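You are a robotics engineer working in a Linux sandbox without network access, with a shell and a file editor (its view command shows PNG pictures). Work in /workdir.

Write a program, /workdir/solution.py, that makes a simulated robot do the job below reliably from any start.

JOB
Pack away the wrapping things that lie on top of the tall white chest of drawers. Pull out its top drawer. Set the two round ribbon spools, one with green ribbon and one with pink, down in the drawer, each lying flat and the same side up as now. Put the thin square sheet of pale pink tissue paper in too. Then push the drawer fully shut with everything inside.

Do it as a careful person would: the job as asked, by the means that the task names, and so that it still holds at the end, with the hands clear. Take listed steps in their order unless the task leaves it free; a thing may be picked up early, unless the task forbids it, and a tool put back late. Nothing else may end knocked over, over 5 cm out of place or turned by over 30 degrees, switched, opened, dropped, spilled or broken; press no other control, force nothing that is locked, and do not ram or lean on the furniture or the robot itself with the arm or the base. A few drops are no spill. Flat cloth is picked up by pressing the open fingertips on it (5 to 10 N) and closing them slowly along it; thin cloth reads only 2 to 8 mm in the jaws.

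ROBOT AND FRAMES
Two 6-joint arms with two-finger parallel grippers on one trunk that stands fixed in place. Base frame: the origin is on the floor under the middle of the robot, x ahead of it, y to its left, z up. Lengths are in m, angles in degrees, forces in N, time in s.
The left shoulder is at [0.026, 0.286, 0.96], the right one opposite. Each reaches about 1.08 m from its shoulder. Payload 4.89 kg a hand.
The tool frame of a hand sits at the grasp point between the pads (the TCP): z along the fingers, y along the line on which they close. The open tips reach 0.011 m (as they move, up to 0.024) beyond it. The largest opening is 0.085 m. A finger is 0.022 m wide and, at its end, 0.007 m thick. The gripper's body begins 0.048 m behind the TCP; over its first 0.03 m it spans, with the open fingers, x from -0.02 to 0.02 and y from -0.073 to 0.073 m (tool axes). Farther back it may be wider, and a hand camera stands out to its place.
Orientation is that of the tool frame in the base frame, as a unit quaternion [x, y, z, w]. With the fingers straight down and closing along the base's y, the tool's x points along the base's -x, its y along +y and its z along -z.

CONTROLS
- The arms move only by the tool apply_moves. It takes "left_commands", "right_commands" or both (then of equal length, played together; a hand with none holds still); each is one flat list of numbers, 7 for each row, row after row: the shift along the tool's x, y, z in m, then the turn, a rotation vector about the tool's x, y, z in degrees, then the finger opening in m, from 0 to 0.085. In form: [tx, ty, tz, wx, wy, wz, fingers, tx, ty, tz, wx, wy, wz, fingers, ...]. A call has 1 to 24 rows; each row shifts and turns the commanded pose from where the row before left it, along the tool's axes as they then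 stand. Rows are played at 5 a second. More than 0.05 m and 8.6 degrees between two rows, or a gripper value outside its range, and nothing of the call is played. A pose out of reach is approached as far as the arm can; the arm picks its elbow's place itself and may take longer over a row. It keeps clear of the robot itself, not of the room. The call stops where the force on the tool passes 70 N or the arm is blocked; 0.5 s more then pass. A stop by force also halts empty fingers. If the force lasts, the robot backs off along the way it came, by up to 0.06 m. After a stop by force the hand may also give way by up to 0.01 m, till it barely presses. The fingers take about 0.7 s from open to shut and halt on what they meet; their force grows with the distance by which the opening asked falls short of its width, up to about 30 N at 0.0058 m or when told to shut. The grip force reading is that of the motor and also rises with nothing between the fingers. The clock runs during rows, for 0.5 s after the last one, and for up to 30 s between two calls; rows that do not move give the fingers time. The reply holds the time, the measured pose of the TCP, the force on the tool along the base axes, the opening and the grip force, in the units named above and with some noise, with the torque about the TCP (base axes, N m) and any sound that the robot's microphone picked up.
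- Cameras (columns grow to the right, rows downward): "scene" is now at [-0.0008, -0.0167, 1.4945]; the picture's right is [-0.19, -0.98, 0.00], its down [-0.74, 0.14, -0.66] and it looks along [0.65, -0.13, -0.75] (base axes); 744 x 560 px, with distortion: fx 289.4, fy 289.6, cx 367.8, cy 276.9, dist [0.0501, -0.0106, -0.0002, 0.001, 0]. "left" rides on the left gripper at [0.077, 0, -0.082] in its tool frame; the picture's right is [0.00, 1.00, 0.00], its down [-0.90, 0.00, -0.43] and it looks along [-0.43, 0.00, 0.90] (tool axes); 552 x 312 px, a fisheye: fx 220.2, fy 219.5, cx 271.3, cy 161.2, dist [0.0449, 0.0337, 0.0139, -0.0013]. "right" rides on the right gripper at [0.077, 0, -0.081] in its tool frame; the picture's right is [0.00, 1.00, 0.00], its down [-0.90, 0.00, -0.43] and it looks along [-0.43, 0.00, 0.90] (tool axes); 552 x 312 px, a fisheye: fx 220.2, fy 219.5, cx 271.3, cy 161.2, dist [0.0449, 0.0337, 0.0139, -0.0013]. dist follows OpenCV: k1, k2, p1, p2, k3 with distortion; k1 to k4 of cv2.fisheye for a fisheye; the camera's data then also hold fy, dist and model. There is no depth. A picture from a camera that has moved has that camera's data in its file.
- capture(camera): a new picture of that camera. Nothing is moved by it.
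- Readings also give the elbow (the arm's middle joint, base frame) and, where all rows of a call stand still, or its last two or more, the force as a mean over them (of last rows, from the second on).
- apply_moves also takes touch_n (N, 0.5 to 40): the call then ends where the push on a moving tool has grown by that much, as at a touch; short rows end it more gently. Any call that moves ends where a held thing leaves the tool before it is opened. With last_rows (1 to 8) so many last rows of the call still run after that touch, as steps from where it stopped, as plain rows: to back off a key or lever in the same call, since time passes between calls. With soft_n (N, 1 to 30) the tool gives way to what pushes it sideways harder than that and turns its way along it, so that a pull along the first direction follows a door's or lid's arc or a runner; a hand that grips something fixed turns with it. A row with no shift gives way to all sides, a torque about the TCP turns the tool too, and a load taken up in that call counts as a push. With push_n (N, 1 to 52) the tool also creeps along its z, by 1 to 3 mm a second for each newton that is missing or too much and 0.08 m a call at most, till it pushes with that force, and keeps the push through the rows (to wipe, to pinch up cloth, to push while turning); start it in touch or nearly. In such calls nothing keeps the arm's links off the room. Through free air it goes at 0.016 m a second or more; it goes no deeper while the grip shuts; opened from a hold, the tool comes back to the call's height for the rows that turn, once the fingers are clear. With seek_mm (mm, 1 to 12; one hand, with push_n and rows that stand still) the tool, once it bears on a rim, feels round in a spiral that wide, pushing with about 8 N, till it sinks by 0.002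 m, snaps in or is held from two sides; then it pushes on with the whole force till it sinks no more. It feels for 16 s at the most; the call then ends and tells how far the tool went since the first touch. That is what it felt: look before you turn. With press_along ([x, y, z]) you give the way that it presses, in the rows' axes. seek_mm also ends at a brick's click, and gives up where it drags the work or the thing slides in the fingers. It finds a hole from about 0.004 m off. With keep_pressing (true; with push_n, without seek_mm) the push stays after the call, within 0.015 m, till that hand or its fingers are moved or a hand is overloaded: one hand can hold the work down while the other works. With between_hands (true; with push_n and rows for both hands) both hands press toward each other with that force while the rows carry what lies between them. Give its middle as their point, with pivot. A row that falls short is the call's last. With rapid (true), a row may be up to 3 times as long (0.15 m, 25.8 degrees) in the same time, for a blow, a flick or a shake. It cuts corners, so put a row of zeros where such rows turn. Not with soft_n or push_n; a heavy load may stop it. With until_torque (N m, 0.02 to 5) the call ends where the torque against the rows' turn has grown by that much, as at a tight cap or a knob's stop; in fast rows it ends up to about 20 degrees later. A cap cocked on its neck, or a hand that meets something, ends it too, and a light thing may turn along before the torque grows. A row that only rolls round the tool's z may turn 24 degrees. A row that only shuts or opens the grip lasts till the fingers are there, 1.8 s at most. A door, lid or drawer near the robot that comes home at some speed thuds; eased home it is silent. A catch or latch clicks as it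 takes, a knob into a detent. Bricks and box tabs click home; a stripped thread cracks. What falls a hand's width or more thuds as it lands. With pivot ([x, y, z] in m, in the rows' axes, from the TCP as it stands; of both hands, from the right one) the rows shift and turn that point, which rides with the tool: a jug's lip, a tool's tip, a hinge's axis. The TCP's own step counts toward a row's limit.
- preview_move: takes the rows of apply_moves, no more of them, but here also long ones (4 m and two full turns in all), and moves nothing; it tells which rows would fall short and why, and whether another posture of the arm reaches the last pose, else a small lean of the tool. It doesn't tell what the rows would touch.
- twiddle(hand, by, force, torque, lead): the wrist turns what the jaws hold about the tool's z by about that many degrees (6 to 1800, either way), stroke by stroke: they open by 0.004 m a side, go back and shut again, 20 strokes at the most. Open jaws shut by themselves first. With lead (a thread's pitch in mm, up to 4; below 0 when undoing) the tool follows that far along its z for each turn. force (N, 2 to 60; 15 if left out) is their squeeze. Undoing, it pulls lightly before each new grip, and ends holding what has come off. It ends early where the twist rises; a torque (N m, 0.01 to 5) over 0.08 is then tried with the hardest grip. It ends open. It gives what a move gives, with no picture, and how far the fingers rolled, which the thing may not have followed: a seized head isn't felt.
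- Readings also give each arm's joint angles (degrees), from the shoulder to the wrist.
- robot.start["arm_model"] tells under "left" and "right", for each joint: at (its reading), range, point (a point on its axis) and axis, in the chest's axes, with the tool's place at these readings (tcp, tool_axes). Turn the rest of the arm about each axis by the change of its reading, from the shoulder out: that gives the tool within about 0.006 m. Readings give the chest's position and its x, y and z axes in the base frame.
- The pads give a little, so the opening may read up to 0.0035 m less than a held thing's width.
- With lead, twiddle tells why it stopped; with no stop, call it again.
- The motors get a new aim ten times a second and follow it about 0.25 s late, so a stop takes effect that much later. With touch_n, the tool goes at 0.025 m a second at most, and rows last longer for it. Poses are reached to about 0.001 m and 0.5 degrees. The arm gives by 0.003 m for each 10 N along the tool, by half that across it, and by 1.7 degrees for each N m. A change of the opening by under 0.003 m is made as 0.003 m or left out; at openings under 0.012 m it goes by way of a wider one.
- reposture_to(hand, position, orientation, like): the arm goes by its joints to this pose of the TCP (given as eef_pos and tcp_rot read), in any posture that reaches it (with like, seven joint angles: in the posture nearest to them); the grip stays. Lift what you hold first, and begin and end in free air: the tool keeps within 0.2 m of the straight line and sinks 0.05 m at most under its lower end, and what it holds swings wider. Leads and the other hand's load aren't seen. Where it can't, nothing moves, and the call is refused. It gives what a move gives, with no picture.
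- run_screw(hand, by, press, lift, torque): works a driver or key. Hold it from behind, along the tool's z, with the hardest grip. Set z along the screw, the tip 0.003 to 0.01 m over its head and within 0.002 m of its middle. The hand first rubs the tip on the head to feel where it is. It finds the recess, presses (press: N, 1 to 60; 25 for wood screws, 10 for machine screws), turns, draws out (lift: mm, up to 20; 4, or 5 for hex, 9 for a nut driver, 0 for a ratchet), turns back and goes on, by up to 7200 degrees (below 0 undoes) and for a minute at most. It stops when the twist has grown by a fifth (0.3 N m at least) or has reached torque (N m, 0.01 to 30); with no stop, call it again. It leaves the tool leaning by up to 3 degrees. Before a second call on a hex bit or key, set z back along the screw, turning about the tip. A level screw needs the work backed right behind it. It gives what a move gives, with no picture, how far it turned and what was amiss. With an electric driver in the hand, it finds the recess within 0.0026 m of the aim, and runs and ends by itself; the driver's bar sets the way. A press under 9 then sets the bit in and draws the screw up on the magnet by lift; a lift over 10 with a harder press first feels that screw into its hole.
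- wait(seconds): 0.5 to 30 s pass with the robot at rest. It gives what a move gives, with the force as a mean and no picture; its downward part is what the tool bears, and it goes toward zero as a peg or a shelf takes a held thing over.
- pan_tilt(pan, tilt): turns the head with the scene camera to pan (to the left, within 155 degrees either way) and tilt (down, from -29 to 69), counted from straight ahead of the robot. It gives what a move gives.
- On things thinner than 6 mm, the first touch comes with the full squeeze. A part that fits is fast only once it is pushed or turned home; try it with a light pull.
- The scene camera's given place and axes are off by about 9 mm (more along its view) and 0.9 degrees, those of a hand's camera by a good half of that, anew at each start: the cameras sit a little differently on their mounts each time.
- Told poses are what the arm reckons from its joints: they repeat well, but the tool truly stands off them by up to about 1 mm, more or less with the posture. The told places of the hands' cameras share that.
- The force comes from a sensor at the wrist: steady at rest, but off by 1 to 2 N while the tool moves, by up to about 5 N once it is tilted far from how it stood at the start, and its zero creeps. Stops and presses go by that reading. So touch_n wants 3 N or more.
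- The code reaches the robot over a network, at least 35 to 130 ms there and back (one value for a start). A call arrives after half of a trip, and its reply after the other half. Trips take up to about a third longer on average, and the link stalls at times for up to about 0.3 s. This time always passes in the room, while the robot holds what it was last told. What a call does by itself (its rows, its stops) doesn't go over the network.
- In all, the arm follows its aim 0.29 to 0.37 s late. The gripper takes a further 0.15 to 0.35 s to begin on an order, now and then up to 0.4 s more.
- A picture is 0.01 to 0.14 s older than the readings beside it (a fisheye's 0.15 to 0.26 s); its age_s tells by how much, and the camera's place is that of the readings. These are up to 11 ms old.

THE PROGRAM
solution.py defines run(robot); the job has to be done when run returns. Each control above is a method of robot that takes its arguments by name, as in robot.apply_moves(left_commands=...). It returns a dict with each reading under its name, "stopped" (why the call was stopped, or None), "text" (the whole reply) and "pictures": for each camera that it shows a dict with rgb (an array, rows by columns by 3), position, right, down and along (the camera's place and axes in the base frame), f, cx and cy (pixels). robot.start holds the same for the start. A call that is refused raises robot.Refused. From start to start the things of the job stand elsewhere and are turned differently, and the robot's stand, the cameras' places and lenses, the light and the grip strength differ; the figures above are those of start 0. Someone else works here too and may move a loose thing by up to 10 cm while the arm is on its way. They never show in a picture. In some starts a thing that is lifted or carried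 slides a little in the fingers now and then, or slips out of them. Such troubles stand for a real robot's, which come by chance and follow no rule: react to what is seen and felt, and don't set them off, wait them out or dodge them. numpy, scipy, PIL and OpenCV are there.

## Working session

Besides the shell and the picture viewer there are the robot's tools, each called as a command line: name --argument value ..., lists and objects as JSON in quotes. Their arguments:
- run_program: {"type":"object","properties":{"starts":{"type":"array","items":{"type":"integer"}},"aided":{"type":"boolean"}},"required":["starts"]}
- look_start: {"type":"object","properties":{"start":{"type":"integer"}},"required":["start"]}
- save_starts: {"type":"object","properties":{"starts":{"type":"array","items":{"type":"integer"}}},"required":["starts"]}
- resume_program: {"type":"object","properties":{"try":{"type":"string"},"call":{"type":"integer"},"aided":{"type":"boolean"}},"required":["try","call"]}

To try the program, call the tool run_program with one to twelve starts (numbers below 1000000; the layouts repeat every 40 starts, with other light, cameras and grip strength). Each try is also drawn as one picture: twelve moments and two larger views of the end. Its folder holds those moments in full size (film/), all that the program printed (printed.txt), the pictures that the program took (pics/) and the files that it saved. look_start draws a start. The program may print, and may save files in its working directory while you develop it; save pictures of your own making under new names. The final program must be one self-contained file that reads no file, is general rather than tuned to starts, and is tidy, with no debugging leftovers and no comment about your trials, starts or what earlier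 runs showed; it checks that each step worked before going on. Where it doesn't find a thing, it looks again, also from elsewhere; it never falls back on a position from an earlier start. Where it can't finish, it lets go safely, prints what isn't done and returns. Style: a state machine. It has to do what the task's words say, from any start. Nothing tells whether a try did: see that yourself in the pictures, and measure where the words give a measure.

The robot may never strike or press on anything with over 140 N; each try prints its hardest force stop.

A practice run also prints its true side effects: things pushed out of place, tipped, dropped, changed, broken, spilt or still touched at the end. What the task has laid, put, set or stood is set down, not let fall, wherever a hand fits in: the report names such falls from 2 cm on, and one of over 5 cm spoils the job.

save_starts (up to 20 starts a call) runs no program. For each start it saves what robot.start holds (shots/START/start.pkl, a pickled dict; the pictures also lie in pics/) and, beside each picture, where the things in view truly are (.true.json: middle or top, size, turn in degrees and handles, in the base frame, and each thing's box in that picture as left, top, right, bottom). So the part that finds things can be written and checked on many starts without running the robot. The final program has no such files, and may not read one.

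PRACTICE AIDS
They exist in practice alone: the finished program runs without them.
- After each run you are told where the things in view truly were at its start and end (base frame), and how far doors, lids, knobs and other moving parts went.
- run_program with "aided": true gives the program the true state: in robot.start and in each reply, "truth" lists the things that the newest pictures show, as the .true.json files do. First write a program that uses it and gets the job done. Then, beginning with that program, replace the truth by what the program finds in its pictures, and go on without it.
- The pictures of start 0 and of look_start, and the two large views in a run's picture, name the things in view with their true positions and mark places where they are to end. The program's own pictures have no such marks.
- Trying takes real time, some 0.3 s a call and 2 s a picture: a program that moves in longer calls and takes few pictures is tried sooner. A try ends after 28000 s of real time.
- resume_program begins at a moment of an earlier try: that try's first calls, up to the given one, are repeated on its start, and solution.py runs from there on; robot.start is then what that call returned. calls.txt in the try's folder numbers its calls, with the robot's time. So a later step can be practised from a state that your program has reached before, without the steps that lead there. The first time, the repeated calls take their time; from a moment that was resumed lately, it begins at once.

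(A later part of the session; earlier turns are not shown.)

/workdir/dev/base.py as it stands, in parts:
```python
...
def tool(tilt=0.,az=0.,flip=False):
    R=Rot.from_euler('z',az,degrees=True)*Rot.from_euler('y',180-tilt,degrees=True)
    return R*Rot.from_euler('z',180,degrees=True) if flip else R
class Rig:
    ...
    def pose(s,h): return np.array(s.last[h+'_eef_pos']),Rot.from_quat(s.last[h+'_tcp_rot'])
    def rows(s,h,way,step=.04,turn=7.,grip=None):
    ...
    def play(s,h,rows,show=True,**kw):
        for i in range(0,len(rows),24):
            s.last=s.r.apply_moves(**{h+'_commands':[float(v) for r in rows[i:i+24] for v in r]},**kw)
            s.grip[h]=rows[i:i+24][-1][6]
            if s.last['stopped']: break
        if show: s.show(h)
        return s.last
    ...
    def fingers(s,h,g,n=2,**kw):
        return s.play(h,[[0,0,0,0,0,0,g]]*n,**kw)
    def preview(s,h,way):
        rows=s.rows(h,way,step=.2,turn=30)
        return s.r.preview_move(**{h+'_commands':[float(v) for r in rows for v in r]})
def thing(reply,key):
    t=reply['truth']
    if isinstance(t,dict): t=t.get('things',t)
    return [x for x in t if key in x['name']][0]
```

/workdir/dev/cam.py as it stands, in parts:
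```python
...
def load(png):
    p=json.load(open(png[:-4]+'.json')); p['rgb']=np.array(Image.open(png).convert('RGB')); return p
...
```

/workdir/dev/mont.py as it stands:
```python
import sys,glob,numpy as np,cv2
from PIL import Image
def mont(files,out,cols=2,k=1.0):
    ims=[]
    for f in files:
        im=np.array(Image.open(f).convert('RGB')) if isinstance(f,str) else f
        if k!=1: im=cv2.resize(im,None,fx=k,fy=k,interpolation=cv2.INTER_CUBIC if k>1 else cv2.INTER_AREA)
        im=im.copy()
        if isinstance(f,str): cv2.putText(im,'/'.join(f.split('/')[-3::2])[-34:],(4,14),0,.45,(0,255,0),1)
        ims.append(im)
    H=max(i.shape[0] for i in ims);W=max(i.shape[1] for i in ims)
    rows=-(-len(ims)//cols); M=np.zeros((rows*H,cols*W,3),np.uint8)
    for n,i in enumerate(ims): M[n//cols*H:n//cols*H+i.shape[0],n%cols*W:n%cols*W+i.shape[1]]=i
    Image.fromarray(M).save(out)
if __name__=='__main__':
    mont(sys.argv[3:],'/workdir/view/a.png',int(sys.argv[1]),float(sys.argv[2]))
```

```bash
cd /workdir; cut -c1-230 runs/005*/printed.txt | head -48; cd dev; python3 mont.py 3 .8 $(ls ../runs/005*/pics/*.png | grep -v 000_ | grep -v scene)
```

```text
[{'name': 'top craft chest drawer inside', 'top': [0.544, 0.03, 0.769], 'size': [0.687, 0.354], 'yaw': -90.0}]
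right t 30.1 p [0.7057, -0.2863, 1.077] F [0.3, -0.1, 1.0] w 0.0853 0.1 q [-1.4, 9.6, 0.0, 101.5, 140.5, 86.3, -6.7] 
right t 31.3 p [0.7399, -0.2837, 1.017] F [0.0, -0.9, 1.6] w 0.0853 0.1 q [-1.3, 17.3, 0.0, 101.8, 149.3, 85.9, -6.3] 
right t 34.1 p [0.765, -0.281, 0.9722] F [-0.7, -0.2, 1.3] w 0.0853 0.1 q [-0.8, 23.6, 0.0, 100.0, 153.4, 86.6, -6.1] 
right t 36.0 p [0.765, -0.281, 0.9722] F [-0.7, -0.2, 1.5] w 0.0637 23.5 q [-0.8, 23.6, 0.0, 100.1, 153.4, 86.6, -6.1] 
right t 37.2 p [0.7652, -0.281, 1.0079] F [-0.2, -0.6, 0.4] w 0.0637 23.8 q [-0.8, 21.1, 0.0, 97.7, 148.5, 86.6, -6.1] 
{'name': 'spool of green ribbon', 'centre': [0.765, -0.281, 0.996], 'size': [0.064, 0.064, 0.02], 'yaw': -90.0, 'tilt': 0, 'foot_top_z': [0.986, 1.006]}
right t 40.8 p [0.5462, -0.2405, 1.0089] F [-1.3, 0.7, -0.6] w 0.0637 23.7 q [18.5, 11.2, 0.0, 100.6, 104.3, 119.3, 105.1] 
right t 42.9 p [0.5456, -0.2398, 0.8069] F [-1.9, -0.1, 0.3] w 0.0637 23.9 q [18.6, 28.3, 0.0, 112.7, 132.9, 119.2, 105.9] 
{'name': 'spool of green ribbon', 'centre': [0.546, -0.24, 0.794], 'size': [0.064, 0.064, 0.02], 'yaw': 178.0, 'tilt': 0, 'foot_top_z': [0.784, 0.804]}
right t 45.1 p [0.5465, -0.2401, 0.7916] F [-2.5, 0.1, 0.5] w 0.0637 24.3 q [18.4, 29.9, 0.0, 113.1, 135.2, 118.8, 105.6] stopped in row 8 (right hand): the force on the tool changed by as much as was asked; the 
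right t 47.0 p [0.5465, -0.2401, 0.7916] F [-2.4, 0.2, -0.4] w 0.0853 0.1 q [18.4, 29.9, 0.0, 113.1, 135.2, 118.8, 105.6] 
right t 48.0 p [0.5424, -0.2006, 0.8608] F [-2.4, 0.1, -0.5] w 0.0853 0.1 q [22.5, 24.0, 0.0, 107.8, 122.5, 118.5, 109.6] 
{'name': 'spool of green ribbon', 'centre': [0.546, -0.24, 0.779], 'size': [0.064, 0.064, 0.02], 'yaw': 178.0, 'tilt': 0, 'foot_top_z': [0.769, 0.789]}
right t 49.8 p [0.546, -0.1883, 1.0496] F [-2.0, 0.1, -0.6] w 0.0853 0.0 q [23.5, 13.4, 0.0, 90.8, 93.7, 118.4, 111.3] 
right t 53.6 p [0.8239, -0.0767, 1.0761] F [-0.3, -1.0, 1.2] w 0.0853 0.0 q [14.4, 33.3, 0.0, 68.3, 131.6, 87.8, -3.7] 
right t 55.0 p [0.8568, -0.0654, 1.0163] F [1.1, -1.5, 1.8] w 0.0853 0.0 q [14.5, 40.4, 0.0, 65.5, 135.8, 87.6, -4.1] 
right t 57.8 p [0.8796, -0.0567, 0.9732] F [-0.5, -0.9, 2.0] w 0.0853 0.1 q [14.7, 46.0, 0.0, 62.2, 138.0, 88.0, -3.5] 
right t 60.3 p [0.8796, -0.0567, 0.9731] F [-0.6, -0.9, 2.0] w 0.0632 22.7 q [14.7, 46.0, 0.0, 62.2, 138.0, 88.0, -3.5] 
right t 61.5 p [0.8799, -0.057, 1.0074] F [0.4, -0.6, 0.2] w 0.0632 22.8 q [14.8, 44.5, 0.0, 59.6, 133.9, 88.0, -3.4] 
{'name': 'spool of pink ribbon', 'centre': [0.88, -0.057, 0.995], 'size': [0.064, 0.064, 0.02], 'yaw': 26.0, 'tilt': 0, 'foot_top_z': [0.985, 1.005]}
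right t 65.3 p [0.546, -0.1405, 1.0085] F [-1.8, 0.9, -0.6] w 0.0632 22.7 q [27.6, 18.7, 0.0, 89.5, 95.8, 117.5, 115.4] 
right t 67.6 p [0.5473, -0.1403, 0.8067] F [-1.8, 0.5, -0.4] w 0.0632 22.5 q [27.7, 33.3, 0.0, 101.7, 122.4, 117.6, 116.1] 
{'name': 'spool of pink ribbon', 'centre': [0.547, -0.14, 0.794], 'size': [0.064, 0.064, 0.02], 'yaw': -78.0, 'tilt': 0, 'foot_top_z': [0.783, 0.804]}
right t 69.8 p [0.5473, -0.1394, 0.7924] F [-1.5, 0.3, 0.9] w 0.0632 23.4 q [27.7, 34.8, 0.0, 101.9, 124.0, 117.6, 116.2] stopped in row 7 (right hand): the force on the tool changed by as much as was asked; the 
right t 71.5 p [0.5472, -0.1394, 0.7925] F [-1.6, 0.4, 0.2] w 0.0853 0.0 q [27.8, 34.7, 0.0, 102.1, 124.4, 117.7, 115.7] 
right t 72.7 p [0.5438, -0.1005, 0.8616] F [-2.1, -0.2, -0.4] w 0.0853 0.1 q [30.9, 30.8, 0.0, 94.9, 111.2, 116.5, 119.6] 
{'name': 'spool of pink ribbon', 'centre': [0.547, -0.14, 0.779], 'size': [0.064, 0.064, 0.02], 'yaw': -78.0, 'tilt': 0, 'foot_top_z': [0.769, 0.789]}
right t 74.7 p [0.5462, -0.0902, 1.0501] F [-1.5, 0.5, -0.3] w 0.0853 0.0 q [31.6, 21.8, 0.0, 78.5, 86.0, 116.4, 119.7] 
right t 78.1 p [0.4, -0.4188, 1.2214] F [-0.6, -0.4, 0.2] w 0.0853 0.0 q [-23.0, -22.8, 0.0, 96.3, 73.7, 89.9, -23.1] 
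left t 82.1 p [0.7802, 0.1708, 1.0711] F [0.0, 0.1, 0.4] w 0.0853 0.1 q [8.9, 37.5, 0.0, 50.2, 87.6, 90.0, 8.9] 
left t 84.3 p [0.7806, 0.1688, 0.9751] F [0.5, 0.7, 1.0] w 0.0853 0.1 q [9.1, 38.8, 0.0, 62.1, 100.9, 90.0, 9.1] 
left t 86.3 p [0.7794, 0.1701, 0.9616] F [-0.4, 0.4, 1.3] w 0.0853 0.3 q [9.0, 39.0, 0.0, 63.7, 102.7, 90.0, 9.0] stopped in row 7 (left hand): the force on the tool changed by as much as was asked; the c
left t 94.8 p [0.7803, 0.1697, 0.9749] F [-0.7, 0.7, 5.9] w 0.0019 37.8 q [9.1, 38.7, 0.0, 62.4, 101.2, 90.1, 9.1] 
{'name': 'pink tissue paper', 'centre': [0.798, 0.16, 0.956], 'corners': [[0.892, 0.044, 0.95], [0.914, 0.264, 0.95], [0.665, 0.241, 0.951], [0.718, 0.057, 0.95]], 'top_z': 0.989, 'own_corners': [[0.665, 0.241, 0.951], [0.718, 0.0
left t 96.3 p [0.7801, 0.1698, 1.0313] F [-0.5, 1.2, -0.4] w 0.0019 37.7 q [9.0, 37.7, 0.0, 55.5, 93.0, 90.0, 9.1] 
{'name': 'pink tissue paper', 'centre': [0.796, 0.156, 0.984], 'corners': [[0.895, 0.067, 0.95], [0.897, 0.25, 0.95], [0.665, 0.202, 0.95], [0.715, 0.077, 0.95]], 'top_z': 1.039, 'own_corners': [[0.665, 0.202, 0.95], [0.715, 0.077
left t 99.0 p [0.6801, 0.17, 1.1647] F [0.4, 0.1, -0.3] w 0.0019 38.0 q [10.4, 23.2, 0.0, 58.6, 81.7, 90.0, 10.4] 
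{'name': 'pink tissue paper', 'centre': [0.692, 0.159, 1.105], 'corners': [[0.813, 0.128, 1.111], [0.796, 0.177, 1.076], [0.575, 0.175, 1.058], [0.603, 0.109, 1.058]], 'top_z': 1.17, 'own_corners': [[0.575, 0.175, 1.058], [0.603, 
left t 101.6 p [0.5109, 0.1603, 1.164] F [0.7, 0.7, 0.3] w 0.0019 38.1 q [15.0, 1.5, 0.0, 85.4, 87.0, 90.0, 15.1] 
{'name': 'pink tissue paper', 'centre': [0.524, 0.149, 1.104], 'corners': [[0.645, 0.12, 1.11], [0.627, 0.167, 1.075], [0.407, 0.165, 1.057], [0.437, 0.097, 1.057]], 'top_z': 1.169, 'own_corners': [[0.407, 0.165, 1.057], [0.437, 0
left t 105.9 p [0.5119, 0.1598, 0.8309] F [-0.7, 0.9, 0.7] w 0.0019 37.9 q [15.0, 19.0, 0.0, 118.5, 137.6, 90.0, 15.1] 
{'name': 'pink tissue paper', 'centre': [0.525, 0.149, 0.792], 'corners': [[0.651, 0.136, 0.811], [0.626, 0.196, 0.775], [0.4, 0.179, 0.77], [0.445, 0.061, 0.771]], 'top_z': 0.838, 'own_corners': [[0.4, 0.179, 0.77], [0.445, 0.061
left t 108.9 p [0.5112, 0.1596, 0.7948] F [-0.2, 1.5, 1.7] w 0.0019 37.1 q [15.1, 23.3, 0.0, 119.9, 143.2, 90.0, 15.1] stopped in row 11 (left hand): the force on the tool changed by as much as was asked; the 
left t 109.8 p [0.5111, 0.1596, 0.7985] F [-0.3, -0.4, -0.1] w 0.0019 37.0 q [15.1, 22.8, 0.0, 119.8, 142.7, 90.0, 15.1] 
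left t 111.7 p [0.5111, 0.1596, 0.7988] F [-0.2, 0.1, 0.0] w 0.0599 0.0 q [15.1, 22.8, 0.0, 119.8, 142.6, 90.0, 15.1] 
left t 115.0 p [0.5116, 0.1598, 1.0493] F [-0.8, 0.1, 0.3] w 0.0599 0.1 q [15.0, 3.2, 0.0, 100.5, 103.6, 89.9, 15.0] 
left t 117.6 p [0.4001, 0.4202, 1.2206] F [-0.6, -0.2, 0.1] w 0.0599 0.1 q [-23.4, -22.8, 0.0, 96.4, 73.8, 89.8, -23.4] 
```

View /workdir/view/a.png

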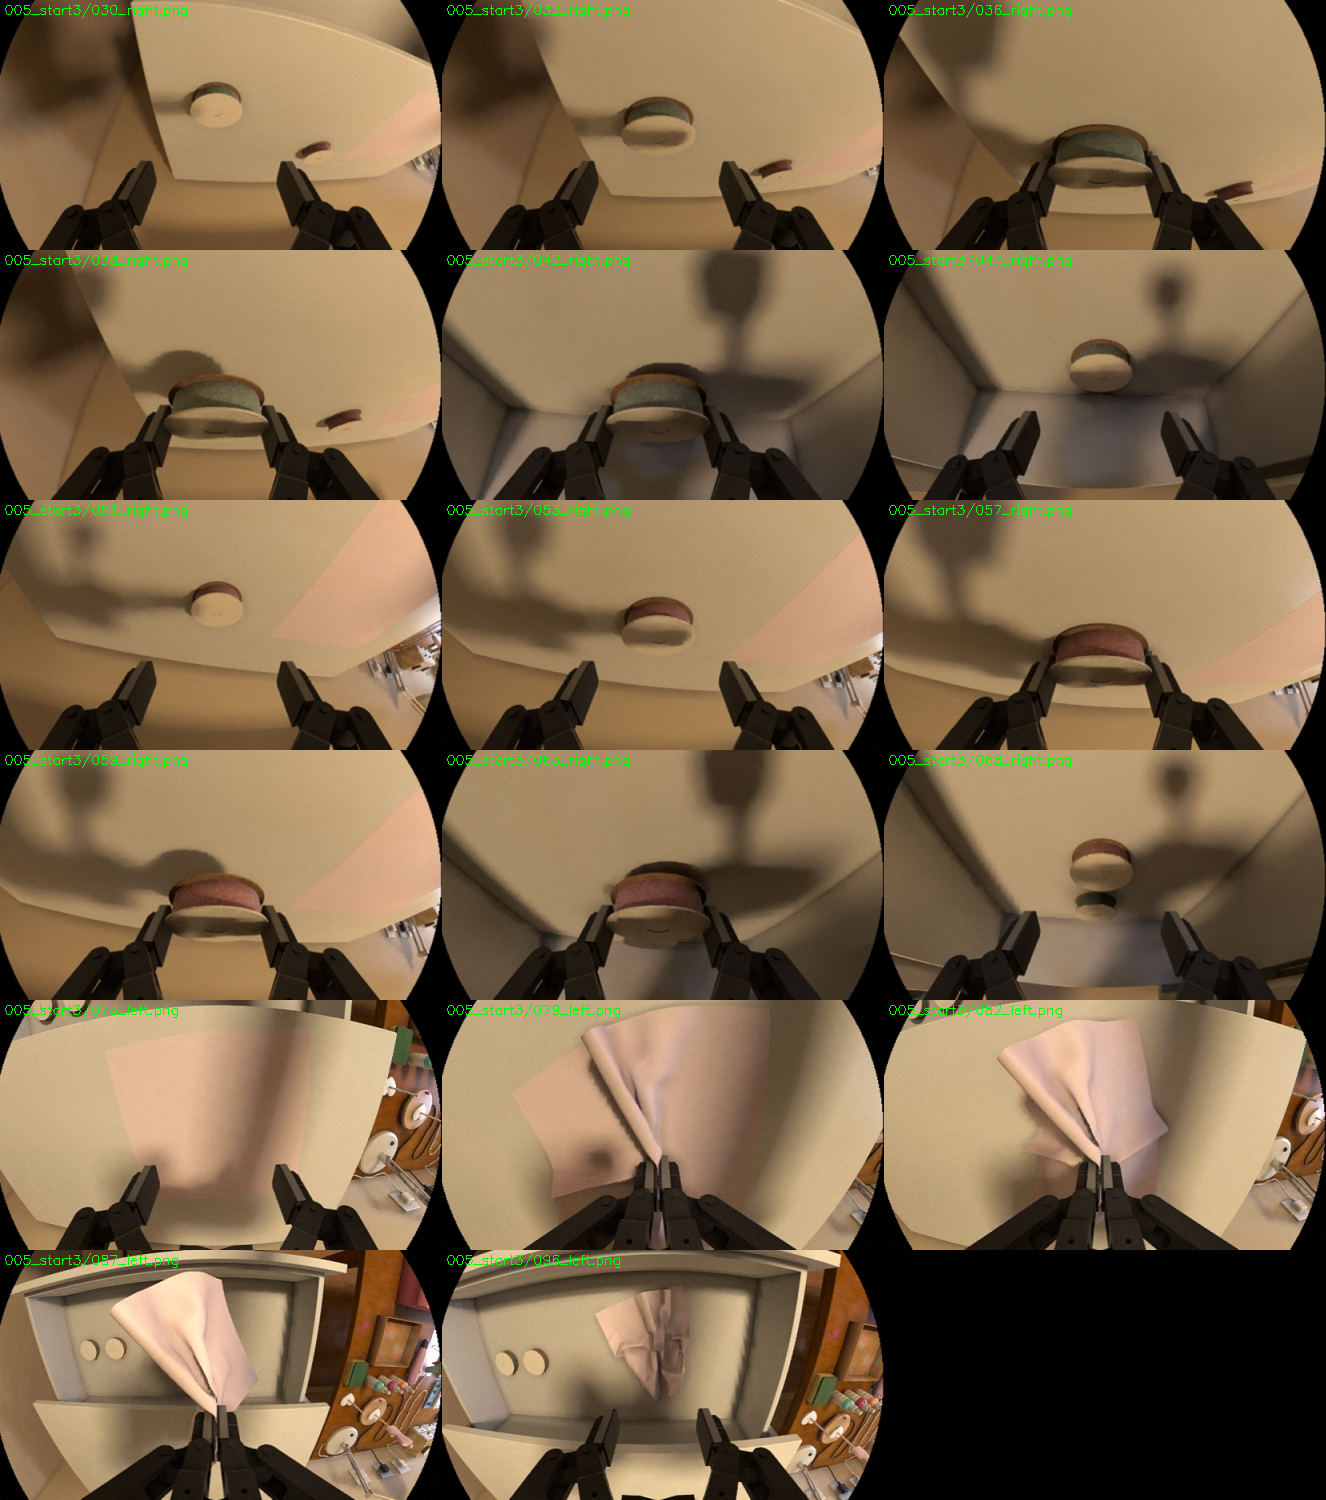

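```bash
cd /workdir; df -h . | tail -1; cat > dev/e5.py <<'EOF'
import json
LOG=[]
def run(robot):
    try: go(robot)
    finally: json.dump(LOG,open('log.json','w'))
def go(robot):
    g=Rig(robot); g.show=lambda h:None
    def cap(cam,label):
        c=robot.capture(camera=cam)
        LOG.append(dict(label=label,cam=cam,truth=c['truth'],last={k:v for k,v in g.last.items() if k not in('pictures','truth','text')}))
        return c
    def say(*a): print('%.0f'%g.last['time_s'],*a)
    def st(r,what):
        if r['stopped']: say(what,'STOP',r['stopped']); 
        s=[l for l in r['text'].split('\n') if 'sound' in l or 'heard' in l]
        if s: say(what,s)
        return r['stopped']
    PL,PR=[.40,.40,1.22],[.40,-.36,1.22]
    X=np.array([1.,0,0]); Z=np.array([0,0,1.])
    cap('right','start'); cap('left','start')
    g.go('left',PL,tool(0)); g.go('right',PR,tool(0))
    g.last=robot.pan_tilt(pan=2,tilt=45)
    c=cap('scene','survey')
    D=thing(c,'chest drawer'); K=np.array(D['handles'][1]); C=np.mean(D['handles'],0); edge=C[0]+.018
    for rho in (-25,-15,-35,-5,-45):
        R=Rot.from_euler('x',rho,degrees=True)*tool(35); z=R.apply([0,0,1]); P=K+[.008,0,0]-.008*z
        if 'every' in g.preview('right',[(P-.1*z-.04*X,R),(P,R),(P-.325*X,R),(P-.325*X-.05*z,R),(P-.325*X-.05*z+.12*Z,R)])['text']: break
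    say('rho',rho)
    g.go('right',P-.17*z-.08*X,R); cap('right','knob0')
    g.go('right',P-.07*z-.03*X,R); cap('right','knob1')
    g.go('right',P-.015*X,R); cap('right','knob2')
    g.go('right',P+.03*X,R,step=.003,touch_n=5)
    face,_=g.pose('right'); say('face',face-K)
    g.go('right',face-.010*X,R); g.fingers('right',0.,3)
    p,_=g.pose('right')
    st(g.go('right',p-.32*X,None,step=.02,soft_n=8),'pull')
    g.fingers('right',.085,2); out,_=g.pose('right')
    g.play('right',g.rows('right',[(out-.05*z,R),(out-.05*z+.12*Z,R),(PR,tool(0))]))
    for key,slot in (('green',-.27),('pink ribbon',-.175)):
      for attempt in range(4):
        c=cap('scene','choose')
        try: S=np.array(thing(c,key)['centre'])
        except IndexError: say('lost',key); break
        say(key,thing(c,key)['centre'],'tilt',thing(c,key)['tilt'])
        if S[2]<.9: break
        for k in range(4):
            az=np.degrees(np.arctan2(S[1]+.42,S[0]-.06))-5
            G=np.array([S[0],S[1],.95+.023])
            for t in (30,35,40,45):
                R2=tool(t,az); z2=R2.apply([0,0,1])
                if 'every' in g.preview('right',[(G+.01*X+.035*Z,R2)])['text']: break
            moved=False
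            for back,lab in ((.12,'spool0'),(.05,'spool1'),(0,'spool2')):
                st(g.go('right',G-back*z2,R2,grip=.085,**(dict(step=.01,touch_n=5) if back==0 else {})),'approach')
                c=cap('right',lab)
                try: S2=np.array(thing(c,key)['centre'])
                except IndexError: S2=np.array(thing(cap('scene','x'),key)['centre'])
                if np.linalg.norm(S2-S)>.003:
                    say('MOVED',key,lab,S,S2); S=S2; moved=True; g.go('right',G-.12*z2); break
            if not moved: break
        g.fingers('right',.056,3); say('grip',g.last['right_grip_width'],g.last['right_gripper_force'],'tilt',t); cap('right','held0')
        P2=np.array([edge-.105,C[1]+slot,G[2]+.035]); Q=tool(t,-85)
        bad=st(g.go('right',G+.035*Z,step=.02),'lift') or st(g.go('right',P2,Q,step=.03),'carry') or st(g.go('right',[P2[0],P2[1],.769+.023+.02],Q,step=.03),'lower')
        c=cap('right','held1'); p,_=g.pose('right')
        try: say('held',g.last['right_grip_width'],np.array(thing(c,key)['centre'])-p,thing(c,key)['tilt'])
        except IndexError: say('not in view')
        if not bad:
            g.go('right',[P2[0],P2[1],.769+.01],Q,step=.003,touch_n=3.5); say('touch z',g.pose('right')[0][2])
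        st(g.fingers('right',.085,2),'release'); p,Q=g.pose('right')
        g.go('right',p-.08*Q.apply([0,0,1]),Q); cap('right','placed')
        p,_=g.pose('right')
        g.play('right',g.rows('right',[([p[0],p[1],max(p[2],1.05)],Q),(PR,tool(0))]))
    for attempt in range(4):
        c=cap('scene','choose'); T=np.array(thing(c,'tissue')['centre']); say('tissue',T)
        if T[2]<.85: break
        for k in range(3):
            az=np.degrees(np.arctan2(T[1]-.42,T[0]-.06))+8
            G=np.array([T[0]-.01,T[1],.95])
            for t in (0,10,20,30):
                R2=tool(t,az); z2=R2.apply([0,0,1])
                if G[0]-.3*np.sin(np.radians(t))<C[0]+.19 and 'every' in g.preview('left',[(G+.01*X+.05*Z,R2)])['text']: break
            g.go('left',G-.14*z2,R2,grip=.085); cap('left','tissue0')
            g.go('left',G-.035*z2,R2); c=cap('left','tissue1'); T2=np.array(thing(c,'tissue')['centre']); cap('scene','tissue1')
            if np.linalg.norm(T2-T)<.01: break
            say('MOVED tissue',T,T2); T=T2
        g.go('left',G,R2,step=.003,touch_n=4)
        st(g.play('left',[[0,0,0,0,0,0,w] for w in [.085]*2+list(np.linspace(.08,0,17))+[0,0]],push_n=7),'pinch')
        say('pinch',t,g.last['left_grip_width'],g.last['left_force']); cap('left','pinched')
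        p,_=g.pose('left'); Q=tool(0,90); P2=np.array([edge-.14,C[1]+.13,1.12])
        bad=st(g.go('left',p-.05*z2,step=.02),'lift'); cap('left','lifted'); say('w',g.last['left_grip_width'])
        bad=bad or st(g.play('left',g.rows('left',[([edge+.02,G[1],1.12],None),(P2,Q)],step=.025)),'carry')
        cap('left','carried'); c=cap('scene','carried'); say('w',g.last['left_grip_width'],thing(c,'tissue')['centre'])
        bad=bad or st(g.go('left',[P2[0],P2[1],.82],Q,step=.025),'lower')
        if not bad:
            g.go('left',[P2[0],P2[1],.78],Q,step=.004,touch_n=4); say('touch z',g.pose('left')[0][2],g.last['left_grip_width'])
        g.fingers('left',.05,3); p,Q=g.pose('left')
        g.go('left',[p[0],p[1],max(1.05,p[2])],Q,step=.03); cap('left','placed')
        g.go('left',PL,tool(0),grip=.085)
    g.play('right',g.rows('right',[(out-.05*z+.12*Z,R),(out-.05*z,R)])); cap('right','knob3')
    g.go('right',out,R); g.fingers('right',0.,3); say('knob',g.last['right_grip_width'])
    st(g.go('right',face-.025*X,None,step=.02,soft_n=8),'push')
    r=g.go('right',face,None,step=.002,touch_n=10); st(r,'home'); say('home',g.pose('right')[0]-face,r['right_force'])
    g.fingers('right',.085,2)
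    g.go('right',face+.01*X,R,step=.003,touch_n=5); say('face again',g.pose('right')[0]-face)
    g.play('right',g.rows('right',[(face-.04*X-.05*z,R),(PR,tool(0))])); cap('scene','end')
EOF
cat dev/base.py dev/e5.py > solution.py
```

```text
/dev/vda        252G  1.5G   80G   2% /
```

run_program --starts '[0,1,2,5]' --aided true

```text
start 0: the program ran to its end; ended at 137 s after 91 calls; force stops 0; side effects: none; picture: runs/006_start0/film.png
truly, at the start (base frame, m): top craft chest drawer middle [0.853, -0.02, 0.81], slid to 0.0 (shut 0.0, open 0.343); spool of green ribbon middle [0.872, -0.163, 0.96], turned 19.0 degrees; spool of pink ribbon middle [0.981, -0.291, 0.96], turned 140.0 degrees; pink tissue paper middle [0.85, 0.12, 0.95], its own corners [[0.715, 0.233, 0.95], [0.736, -0.016, 0.95], [0.985, 0.006, 0.95], [0.964, 0.255, 0.95]], 100% lying open
truly, at the end (base frame, m): top craft chest drawer middle [0.853, -0.02, 0.81], slid to -0.0 (shut 0.0, open 0.343); spool of green ribbon middle [0.915, -0.29, 0.779], turned -79.0 degrees; spool of pink ribbon middle [0.916, -0.195, 0.779], turned 51.0 degrees; pink tissue paper middle [0.906, 0.117, 0.78], its own corners [[0.922, 0.008, 0.77], [0.91, 0.065, 0.771], [0.953, 0.186, 0.772], [0.848, 0.183, 0.78]], 36% lying open
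truly, parts that move: top craft chest drawer slides from 0 (shut) to 343 (open) mm: 0 at the start, 0 to 319.3 on the way, -0 at the end; second craft chest drawer slides from 0 (shut) to 343 (open) mm: 0 at the start, 0 to 0 on the way, 0 at the end
5 rho -25
13 face [0.0085 0.003  0.0059]
25 green [0.872, -0.163, 0.96] tilt 0
36 grip 0.0635 29.4 tilt 30
42 held 0.0635 [ 0.0004 -0.0001 -0.013 ] 0
45 touch z 0.7924
52 green [0.595, -0.29, 0.779] tilt 0
52 pink ribbon [0.981, -0.291, 0.96] tilt 0
62 grip 0.0632 29.6 tilt 30
69 held 0.0632 [-0.0001 -0.0002 -0.0127] 1
71 touch z 0.7922
79 pink ribbon [0.596, -0.195, 0.779] tilt 0
79 tissue [0.85 0.12 0.95]
97 pinch 0 0.0025 [0.3, -0.4, 6.8]
98 w 0.0025
103 w 0.0025 [0.573, 0.118, 1.06]
109 touch z 0.7957 0.0025
117 tissue [0.587 0.117 0.78 ]
123 knob 0.0341
130 home STOP stopped in row 12 (right hand): the force on the tool changed by as much as was asked; the commanded pose now lies on the row's line, as far along as the tool got
130 home ['heard: click']
130 home [-0.01    0.0002  0.0001] [-2.6, 1.4, 0.0]
134 face again [-0.0001 -0.0003  0.0003]

start 1: the program ran to its end; ended at 151 s after 101 calls; force stops 0; side effects: none; picture: runs/006_start1/film.png
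truly, at the start (base frame, m): top craft chest drawer middle [0.853, 0.08, 0.81], slid to 0.0 (shut 0.0, open 0.343); spool of green ribbon middle [0.867, -0.113, 0.96], turned -37.0 degrees; spool of pink ribbon middle [0.931, -0.237, 0.96], turned -172.0 degrees; pink tissue paper middle [0.85, 0.22, 0.95], its own corners [[0.715, 0.334, 0.95], [0.736, 0.085, 0.95], [0.985, 0.106, 0.95], [0.964, 0.355, 0.95]], 100% lying open
truly, at the end (base frame, m): top craft chest drawer middle [0.853, 0.08, 0.81], slid to -0.0 (shut 0.0, open 0.343); spool of green ribbon middle [0.915, -0.188, 0.779], turned -133.0 degrees; spool of pink ribbon middle [0.915, -0.096, 0.779], turned 96.0 degrees; pink tissue paper middle [0.892, 0.206, 0.783], its own corners [[0.877, 0.111, 0.794], [0.919, 0.144, 0.77], [0.943, 0.254, 0.777], [0.874, 0.274, 0.774]], 32% lying open
truly, parts that move: top craft chest drawer slides from 0 (shut) to 343 (open) mm: 0 at the start, 0 to 318.9 on the way, -0 at the end; second craft chest drawer slides from 0 (shut) to 343 (open) mm: 0 at the start, 0 to 0 on the way, 0 at the end
5 rho -25
14 face [0.0086 0.0027 0.0058]
28 green [0.867, -0.113, 0.96] tilt 0
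32 MOVED green spool1 [ 0.867 -0.113  0.96 ] [ 0.799 -0.134  0.96 ]
35 MOVED green spool0 [ 0.799 -0.134  0.96 ] [ 0.776 -0.141  0.96 ]
44 grip 0.0636 33.4 tilt 30
51 held 0.0636 [ 0.      0.0015 -0.013 ] 1
54 touch z 0.7929
61 green [0.596, -0.188, 0.779] tilt 0
61 pink ribbon [0.931, -0.237, 0.96] tilt 0
74 grip 0.064 33.5 tilt 30
81 held 0.064 [ 0.     -0.0008 -0.0125] 0
83 touch z 0.7919
91 pink ribbon [0.596, -0.096, 0.779] tilt 0
91 tissue [0.85 0.22 0.95]
108 pinch 0 0.0019 [-0.9, 0.0, 6.8]
110 w 0.0019
115 w 0.0019 [0.576, 0.207, 1.057]
121 touch z 0.7944 0.0019
129 tissue [0.573 0.206 0.783]
136 knob 0.034
142 home STOP stopped in row 11 (right hand): the force on the tool changed by as much as was asked; the commanded pose now lies on the row's line, as far along as the tool got
142 home ['heard: click']
142 home [-0.0103 -0.0002 -0.0004] [-1.9, 6.0, 2.2]
147 face again [-0.001  -0.0015 -0.002 ]

start 2: the program ran to its end; ended at 147 s after 91 calls; force stops 0; side effects: none; picture: runs/006_start2/film.png
truly, at the start (base frame, m): top craft chest drawer middle [0.903, 0.08, 0.81], slid to 0.0 (shut 0.0, open 0.343); spool of green ribbon middle [1.009, -0.151, 0.96], turned 120.0 degrees; spool of pink ribbon middle [0.888, 0.002, 0.96], turned 16.0 degrees; pink tissue paper middle [0.9, 0.22, 0.95], its own corners [[0.765, 0.334, 0.95], [0.786, 0.085, 0.95], [1.035, 0.106, 0.95], [1.014, 0.355, 0.95]], 100% lying open
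truly, at the end (base frame, m): top craft chest drawer middle [0.903, 0.08, 0.81], slid to -0.0 (shut 0.0, open 0.343); spool of green ribbon middle [0.964, -0.19, 0.779], turned 28.0 degrees; spool of pink ribbon middle [0.963, -0.095, 0.779], turned -94.0 degrees; pink tissue paper middle [0.939, 0.212, 0.779], its own corners [[0.937, 0.098, 0.77], [0.99, 0.194, 0.796], [0.97, 0.253, 0.773], [0.925, 0.291, 0.77]], 33% lying open
truly, parts that move: top craft chest drawer slides from 0 (shut) to 343 (open) mm: 0 at the start, 0 to 317.2 on the way, -0 at the end; second craft chest drawer slides from 0 (shut) to 343 (open) mm: 0 at the start, 0 to 0 on the way, 0 at the end
5 rho -25
14 face [0.0093 0.0032 0.005 ]
28 green [1.009, -0.151, 0.96] tilt 0
40 grip 0.064 25.4 tilt 30
48 held 0.0636 [-0.0003 -0.0001 -0.0133] 0
50 touch z 0.7924
58 green [0.646, -0.19, 0.779] tilt 0
58 pink ribbon [0.888, 0.002, 0.96] tilt 0
69 grip 0.0636 24.6 tilt 30
78 held 0.0633 [-0.0005  0.0001 -0.0153] 2
80 touch z 0.7957
88 pink ribbon [0.645, -0.095, 0.779] tilt 0
88 tissue [0.9  0.22 0.95]
105 pinch 0 0.0019 [-0.2, 0.7, 6.8]
106 w 0.0019
112 w 0.0019 [0.625, 0.212, 1.057]
118 touch z 0.7961 0.0019
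126 tissue [0.622 0.212 0.779]
132 knob 0.034
139 home STOP stopped in row 11 (right hand): the force on the tool changed by as much as was asked; the commanded pose now lies on the row's line, as far along as the tool got
139 home ['heard: click']
139 home [-0.0098 -0.001   0.0002] [-1.7, -4.4, 0.4]
143 face again [-0.0002  0.0021 -0.0005]

start 5: the program ran to its end; ended at 137 s after 92 calls; force stops 0; side effects: none; picture: runs/006_start5/film.png
truly, at the start (base frame, m): top craft chest drawer middle [0.903, -0.02, 0.81], slid to 0.0 (shut 0.0, open 0.343); spool of green ribbon middle [0.849, -0.368, 0.96], turned -38.0 degrees; spool of pink ribbon middle [0.986, -0.337, 0.96], turned 105.0 degrees; pink tissue paper middle [0.9, 0.12, 0.95], its own corners [[0.765, 0.233, 0.95], [0.786, -0.016, 0.95], [1.035, 0.006, 0.95], [1.014, 0.255, 0.95]], 100% lying open
truly, at the end (base frame, m): top craft chest drawer middle [0.903, -0.02, 0.81], slid to -0.0 (shut 0.0, open 0.343); spool of green ribbon middle [0.967, -0.289, 0.779], turned -122.0 degrees; spool of pink ribbon middle [0.967, -0.194, 0.779], turned 20.0 degrees; pink tissue paper middle [0.934, 0.108, 0.782], its own corners [[0.841, 0.011, 0.782], [0.987, 0.056, 0.779], [0.967, 0.16, 0.783], [0.894, 0.172, 0.795]], 31% lying open
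truly, parts that move: top craft chest drawer slides from 0 (shut) to 343 (open) mm: 0 at the start, 0 to 320.6 on the way, -0 at the end; second craft chest drawer slides from 0 (shut) to 343 (open) mm: 0 at the start, 0 to 0 on the way, 0 at the end
5 rho -25
13 face [0.0087 0.0034 0.0056]
26 green [0.849, -0.368, 0.96] tilt 0
36 grip 0.064 28.0 tilt 30
42 held 0.064 [ 0.      0.0002 -0.0122] 0
44 touch z 0.7912
52 green [0.646, -0.289, 0.779] tilt 0
52 pink ribbon [0.986, -0.337, 0.96] tilt 0
64 grip 0.064 28.1 tilt 30
70 held 0.064 [ 0.0002 -0.0009 -0.0128] 0
72 touch z 0.7919
80 pink ribbon [0.646, -0.194, 0.779] tilt 0
80 tissue [0.9  0.12 0.95]
96 pinch 10 0.0015 [-0.4, 0.0, 6.2]
97 w 0.0015
102 w 0.0015 [0.612, 0.11, 1.052]
108 touch z 0.7948 0.0015
116 tissue [0.613 0.108 0.782]
122 knob 0.034
129 home STOP stopped in row 11 (right hand): the force on the tool changed by as much as was asked; the commanded pose now lies on the row's line, as far along as the tool got
129 home ['heard: click']
129 home [-0.0096 -0.0009  0.0001] [-1.4, -5.7, 0.2]
133 face again [ 0.0001  0.0005 -0.0004]
```

```bash
cd /workdir; sed -i "s/    def say(\*a): print('%.0f'%g.last\['time_s'\],\*a)/    def say(*a):\n        open('say.txt','a').write(' '.join(map(str,('%.0f'%g.last['time_s'],)+a))+'\\\\n')\n        if any(('STOP' in str(x) or 'MOVED' in str(x) or 'heard' in str(x) or 'lost' in str(x)) for x in a) and a[0]!='home': print('%.0f'%g.last['time_s'],*a)/" dev/e5.py; grep -n -A2 "def say" dev/e5.py; cat dev/base.py dev/e5.py > solution.py; python3 -c "import solution"
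```

```text
12:    def say(*a):
13-        open('say.txt','a').write(' '.join(map(str,('%.0f'%g.last['time_s'],)+a))+'\n')
14-        if any(('STOP' in str(x) or 'MOVED' in str(x) or 'heard' in str(x) or 'lost' in str(x)) for x in a) and a[0]!='home': print('%.0f'%g.last['time_s'],*a)
```

run_program --starts '[4,6,7,8,9,10,11,12]' --aided true

```text
start 4: the program ran to its end; ended at 142 s after 97 calls; force stops 0; side effects: none; picture: runs/007_start4/film.png
truly, at the start (base frame, m): top craft chest drawer middle [0.853, 0.03, 0.81], slid to 0.0 (shut 0.0, open 0.343); spool of green ribbon middle [0.903, -0.134, 0.96], turned 127.0 degrees; spool of pink ribbon middle [0.934, -0.307, 0.96], turned 26.0 degrees; pink tissue paper middle [0.85, 0.17, 0.95], its own corners [[0.715, 0.284, 0.95], [0.736, 0.035, 0.95], [0.985, 0.056, 0.95], [0.964, 0.305, 0.95]], 100% lying open
truly, at the end (base frame, m): top craft chest drawer middle [0.853, 0.03, 0.81], slid to 0.0 (shut 0.0, open 0.343); spool of green ribbon middle [0.915, -0.24, 0.779], turned 27.0 degrees; spool of pink ribbon middle [0.915, -0.145, 0.779], turned -56.0 degrees; pink tissue paper middle [0.915, 0.163, 0.781], its own corners [[0.883, 0.041, 0.803], [0.936, 0.115, 0.774], [0.921, 0.211, 0.77], [0.834, 0.238, 0.776]], 37% lying open
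truly, parts that move: top craft chest drawer slides from 0 (shut) to 343 (open) mm: 0 at the start, 0 to 318.6 on the way, 0 at the end; second craft chest drawer slides from 0 (shut) to 343 (open) mm: 0 at the start, 0 to 0 on the way, 0 at the end
59 MOVED pink ribbon spool1 [ 0.934 -0.307  0.96 ] [ 1.004 -0.303  0.96 ]

start 6: the program ran to its end; ended at 142 s after 92 calls; force stops 0; side effects: none; picture: runs/007_start6/film.png
truly, at the start (base frame, m): top craft chest drawer middle [0.903, -0.02, 0.81], slid to 0.0 (shut 0.0, open 0.343); spool of green ribbon middle [0.969, -0.149, 0.96], turned 16.0 degrees; spool of pink ribbon middle [0.919, -0.35, 0.96], turned 127.0 degrees; pink tissue paper middle [0.9, 0.12, 0.95], its own corners [[0.765, 0.234, 0.95], [0.786, -0.015, 0.95], [1.035, 0.006, 0.95], [1.014, 0.255, 0.95]], 100% lying open
truly, at the end (base frame, m): top craft chest drawer middle [0.903, -0.02, 0.81], slid to 0.0 (shut 0.0, open 0.343); spool of green ribbon middle [0.965, -0.29, 0.779], turned -80.0 degrees; spool of pink ribbon middle [0.965, -0.195, 0.779], turned 42.0 degrees; pink tissue paper middle [0.931, 0.117, 0.779], its own corners [[0.917, 0.007, 0.771], [0.963, 0.076, 0.771], [0.985, 0.238, 0.77], [0.918, 0.155, 0.771]], 44% lying open
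truly, parts that move: top craft chest drawer slides from 0 (shut) to 343 (open) mm: 0 at the start, 0 to 318.6 on the way, 0 at the end; second craft chest drawer slides from 0 (shut) to 343 (open) mm: 0 at the start, 0 to 0 on the way, 0 at the end

start 7: the program ran to its end; ended at 137 s after 91 calls; force stops 0; side effects: none; picture: runs/007_start7/film.png
truly, at the start (base frame, m): top craft chest drawer middle [0.853, 0.08, 0.81], slid to 0.0 (shut 0.0, open 0.343); spool of green ribbon middle [0.786, 0.019, 0.96], turned -10.0 degrees; spool of pink ribbon middle [0.93, -0.1, 0.96], turned 165.0 degrees; pink tissue paper middle [0.85, 0.22, 0.95], its own corners [[0.715, 0.334, 0.95], [0.736, 0.085, 0.95], [0.985, 0.106, 0.95], [0.964, 0.355, 0.95]], 100% lying open
truly, at the end (base frame, m): top craft chest drawer middle [0.853, 0.08, 0.81], slid to 0.0 (shut 0.0, open 0.343); spool of green ribbon middle [0.915, -0.19, 0.779], turned -121.0 degrees; spool of pink ribbon middle [0.915, -0.095, 0.779], turned 66.0 degrees; pink tissue paper middle [0.907, 0.21, 0.783], its own corners [[0.927, 0.107, 0.778], [0.947, 0.17, 0.77], [0.922, 0.254, 0.772], [0.864, 0.279, 0.773]], 27% lying open
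truly, parts that move: top craft chest drawer slides from 0 (shut) to 343 (open) mm: 0 at the start, 0 to 319.2 on the way, 0 at the end; second craft chest drawer slides from 0 (shut) to 343 (open) mm: 0 at the start, 0 to 0 on the way, 0 at the end

start 8: the program ran to its end; ended at 141 s after 91 calls; force stops 0; side effects: none; picture: runs/007_start8/film.png
truly, at the start (base frame, m): top craft chest drawer middle [0.803, 0.03, 0.81], slid to 0.0 (shut 0.0, open 0.343); spool of green ribbon middle [0.826, -0.034, 0.96], turned 101.0 degrees; spool of pink ribbon middle [0.746, -0.316, 0.96], turned -117.0 degrees; pink tissue paper middle [0.8, 0.17, 0.95], its own corners [[0.665, 0.284, 0.95], [0.686, 0.035, 0.95], [0.935, 0.056, 0.95], [0.914, 0.305, 0.95]], 100% lying open
truly, at the end (base frame, m): top craft chest drawer middle [0.803, 0.03, 0.81], slid to -0.0 (shut 0.0, open 0.343); spool of pink ribbon middle [0.867, -0.143, 0.779], turned 155.0 degrees; pink tissue paper middle [0.835, 0.165, 0.781], its own corners [[0.793, 0.057, 0.77], [0.907, 0.119, 0.788], [0.908, 0.22, 0.771], [0.761, 0.244, 0.774]], 59% lying open
truly, parts that move: top craft chest drawer slides from 0 (shut) to 343 (open) mm: 0 at the start, 0 to 319.5 on the way, -0 at the end; second craft chest drawer slides from 0 (shut) to 343 (open) mm: 0 at the start, 0 to 0 on the way, 0 at the end

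start 9: the program ran to its end; ended at 142 s after 91 calls; force stops 0; side effects: none; picture: runs/007_start9/film.png
truly, at the start (base frame, m): top craft chest drawer middle [0.903, 0.03, 0.81], slid to 0.0 (shut 0.0, open 0.343); spool of green ribbon middle [1.007, -0.239, 0.96], turned -52.0 degrees; spool of pink ribbon middle [0.914, -0.017, 0.96], turned 0.0 degrees; pink tissue paper middle [0.9, 0.17, 0.95], its own corners [[0.765, 0.283, 0.95], [0.786, 0.034, 0.95], [1.035, 0.056, 0.95], [1.014, 0.305, 0.95]], 100% lying open
truly, at the end (base frame, m): top craft chest drawer middle [0.903, 0.03, 0.81], slid to 0.0 (shut 0.0, open 0.343); spool of pink ribbon middle [0.965, -0.144, 0.779], turned -106.0 degrees; pink tissue paper middle [0.958, 0.167, 0.781], its own corners [[0.909, 0.033, 0.782], [0.997, 0.104, 0.77], [0.979, 0.224, 0.775], [0.897, 0.237, 0.781]], 45% lying open
truly, parts that move: top craft chest drawer slides from 0 (shut) to 343 (open) mm: 0 at the start, 0 to 319.6 on the way, 0 at the end; second craft chest drawer slides from 0 (shut) to 343 (open) mm: 0 at the start, 0 to 0 on the way, 0 at the end

start 10: the program ran to its end; ended at 128 s after 91 calls; force stops 0; side effects: none; picture: runs/007_start10/film.png
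truly, at the start (base frame, m): top craft chest drawer middle [0.803, 0.03, 0.81], slid to 0.0 (shut 0.0, open 0.343); spool of green ribbon middle [0.77, -0.278, 0.96], turned 24.0 degrees; spool of pink ribbon middle [0.832, -0.183, 0.96], turned 161.0 degrees; pink tissue paper middle [0.8, 0.17, 0.95], its own corners [[0.665, 0.283, 0.95], [0.686, 0.034, 0.95], [0.935, 0.056, 0.95], [0.914, 0.305, 0.95]], 100% lying open
truly, at the end (base frame, m): top craft chest drawer middle [0.803, 0.03, 0.81], slid to 0.0 (shut 0.0, open 0.343); spool of green ribbon middle [0.865, -0.239, 0.779], turned -67.0 degrees; spool of pink ribbon middle [0.866, -0.144, 0.779], turned 68.0 degrees; pink tissue paper middle [0.839, 0.165, 0.779], its own corners [[0.823, 0.063, 0.77], [0.859, 0.138, 0.77], [0.916, 0.222, 0.772], [0.782, 0.224, 0.772]], 47% lying open
truly, parts that move: top craft chest drawer slides from 0 (shut) to 343 (open) mm: 0 at the start, 0 to 319.7 on the way, 0 at the end; second craft chest drawer slides from 0 (shut) to 343 (open) mm: 0 at the start, 0 to 0 on the way, 0 at the end

start 11: the program ran to its end; ended at 138 s after 91 calls; force stops 0; side effects: none; picture: runs/007_start11/film.png
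truly, at the start (base frame, m): top craft chest drawer middle [0.853, 0.08, 0.81], slid to 0.0 (shut 0.0, open 0.343); spool of green ribbon middle [0.953, -0.021, 0.96], turned 28.0 degrees; spool of pink ribbon middle [0.828, -0.218, 0.96], turned 130.0 degrees; pink tissue paper middle [0.85, 0.22, 0.95], its own corners [[0.715, 0.334, 0.95], [0.736, 0.085, 0.95], [0.985, 0.106, 0.95], [0.964, 0.355, 0.95]], 100% lying open
truly, at the end (base frame, m): top craft chest drawer middle [0.853, 0.08, 0.81], slid to 0.0 (shut 0.0, open 0.343); spool of green ribbon middle [0.914, -0.189, 0.779], turned -76.0 degrees; spool of pink ribbon middle [0.914, -0.094, 0.779], turned 35.0 degrees; pink tissue paper middle [0.899, 0.221, 0.782], its own corners [[0.911, 0.132, 0.784], [0.945, 0.21, 0.772], [0.956, 0.238, 0.773], [0.831, 0.259, 0.774]], 33% lying open
truly, parts that move: top craft chest drawer slides from 0 (shut) to 343 (open) mm: 0 at the start, 0 to 318.3 on the way, 0 at the end; second craft chest drawer slides from 0 (shut) to 343 (open) mm: 0 at the start, 0 to 0 on the way, 0 at the end

start 12: the program ran to its end; ended at 145 s after 91 calls; force stops 0; side effects: none; picture: runs/007_start12/film.png
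truly, at the start (base frame, m): top craft chest drawer middle [0.853, 0.03, 0.81], slid to 0.0 (shut 0.0, open 0.343); spool of green ribbon middle [0.759, -0.179, 0.96], turned 59.0 degrees; spool of pink ribbon middle [0.896, -0.129, 0.96], turned 77.0 degrees; pink tissue paper middle [0.85, 0.17, 0.95], its own corners [[0.715, 0.283, 0.95], [0.736, 0.034, 0.95], [0.985, 0.056, 0.95], [0.964, 0.305, 0.95]], 100% lying open
truly, at the end (base frame, m): top craft chest drawer middle [0.853, 0.03, 0.81], slid to 0.0 (shut 0.0, open 0.343); spool of green ribbon middle [0.916, -0.24, 0.779], turned -40.0 degrees; spool of pink ribbon middle [0.917, -0.144, 0.779], turned -22.0 degrees; pink tissue paper middle [0.894, 0.173, 0.782], its own corners [[0.872, 0.094, 0.787], [0.93, 0.156, 0.772], [0.952, 0.234, 0.772], [0.821, 0.199, 0.776]], 38% lying open
truly, parts that move: top craft chest drawer slides from 0 (shut) to 343 (open) mm: 0 at the start, 0 to 320.3 on the way, 0 at the end; second craft chest drawer slides from 0 (shut) to 343 (open) mm: 0 at the start, 0 to 0 on the way, 0 at the end
```

```bash
cd /workdir; for s in 8 9; do cat runs/007_start$s/say.txt | cut -c1-110 | head -12; done; grep -h held runs/007*/say.txt | cut -c1-80; grep -h pinch runs/007*/say.txt;  cd dev; python3 - <<'EOF'
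import json,glob
from mont import mont
def recs(run):
    L=json.load(open(run+'/log.json')); F=[f for f in sorted(glob.glob(run+'/pics/*.png')) if '/000_' not in f]
    assert len(L)==len(F),(len(L),len(F))
    for l,f in zip(L,F): l['file']=f
    return L
fs=[]
for s in (8,9,4):
    R=recs(f'../runs/007_start{s}')
    fs+=[[r['file'] for r in R if r['label']=='survey'][0],[r['file'] for r in R if r['label']=='choose'][-1]]
mont(fs,'../view/a.png',2,1)
EOF
```

```text
5 rho -25
13 face [0.0083 0.0037 0.0057]
26 green [0.826, -0.034, 0.96] tilt 0
38 grip 0.0633 39.8 tilt 30
45 held 0.0633 [ 0.0013  0.0002 -0.0137] 1
48 touch z 0.7932
55 green [0.547, -0.24, 0.779] tilt 0
55 pink ribbon [0.746, -0.316, 0.96] tilt 0
65 grip 0.0636 39.6 tilt 30
72 held 0.0636 [ 0.0009  0.0005 -0.0129] 1
74 touch z 0.7928
81 pink ribbon [0.547, -0.143, 0.779] tilt 0
5 rho -25
13 face [0.0092 0.003  0.0057]
26 green [1.007, -0.239, 0.96] tilt 0
37 grip 0.0637 29.3 tilt 30
44 held 0.0632 [-0.0006 -0.0016 -0.0194] 3
45 touch z 0.8002
53 green [0.646, -0.24, 0.779] tilt 0
53 pink ribbon [0.914, -0.017, 0.96] tilt 0
66 grip 0.064 29.3 tilt 30
73 held 0.064 [-0.0003  0.001  -0.0125] 0
75 touch z 0.7923
82 pink ribbon [0.646, -0.144, 0.779] tilt 0
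42 held 0.064 [ 0.0005  0.0001 -0.0128] 1
67 held 0.0632 [ 0.0005 -0.0005 -0.0196] 3
44 held 0.0633 [-0.0002  0.0002 -0.0133] 0
71 held 0.0636 [-0.0003 -0.0001 -0.0116] 0
45 held 0.0633 [-0.0006 -0.0003 -0.013 ] 0
74 held 0.0633 [-0.0001  0.0008 -0.012 ] 1
44 held 0.0636 [ 0.0001  0.0001 -0.0127] 0
75 held 0.0636 [-0.0002 -0.0006 -0.0116] 1
46 held 0.0636 [-0.0001  0.0001 -0.0134] 0
73 held 0.0639 [ 0.0002  0.0003 -0.0134] 0
43 held 0.064 [ 0.0001  0.0002 -0.0126] 0
71 held 0.0636 [ 0.0004  0.     -0.0129] 1
45 held 0.0633 [ 0.0013  0.0002 -0.0137] 1
72 held 0.0636 [ 0.0009  0.0005 -0.0129] 1
44 held 0.0632 [-0.0006 -0.0016 -0.0194] 3
73 held 0.064 [-0.0003  0.001  -0.0125] 0
88 pinch 0 0.002 [0.4, 0.8, 7.1]
96 pinch 0 0.0021 [-0.8, 0.4, 7.3]
102 pinch 0 0.002 [-0.9, 0.1, 7.3]
103 pinch 0 0.002 [-0.5, 0.3, 7.1]
102 pinch 10 0.0024 [-0.4, 0.2, 5.7]
96 pinch 0 0.002 [1.2, -0.5, 6.7]
98 pinch 0 0.0021 [-2.0, -0.1, 7.6]
100 pinch 0 0.0019 [-0.3, 0.5, 6.9]
```

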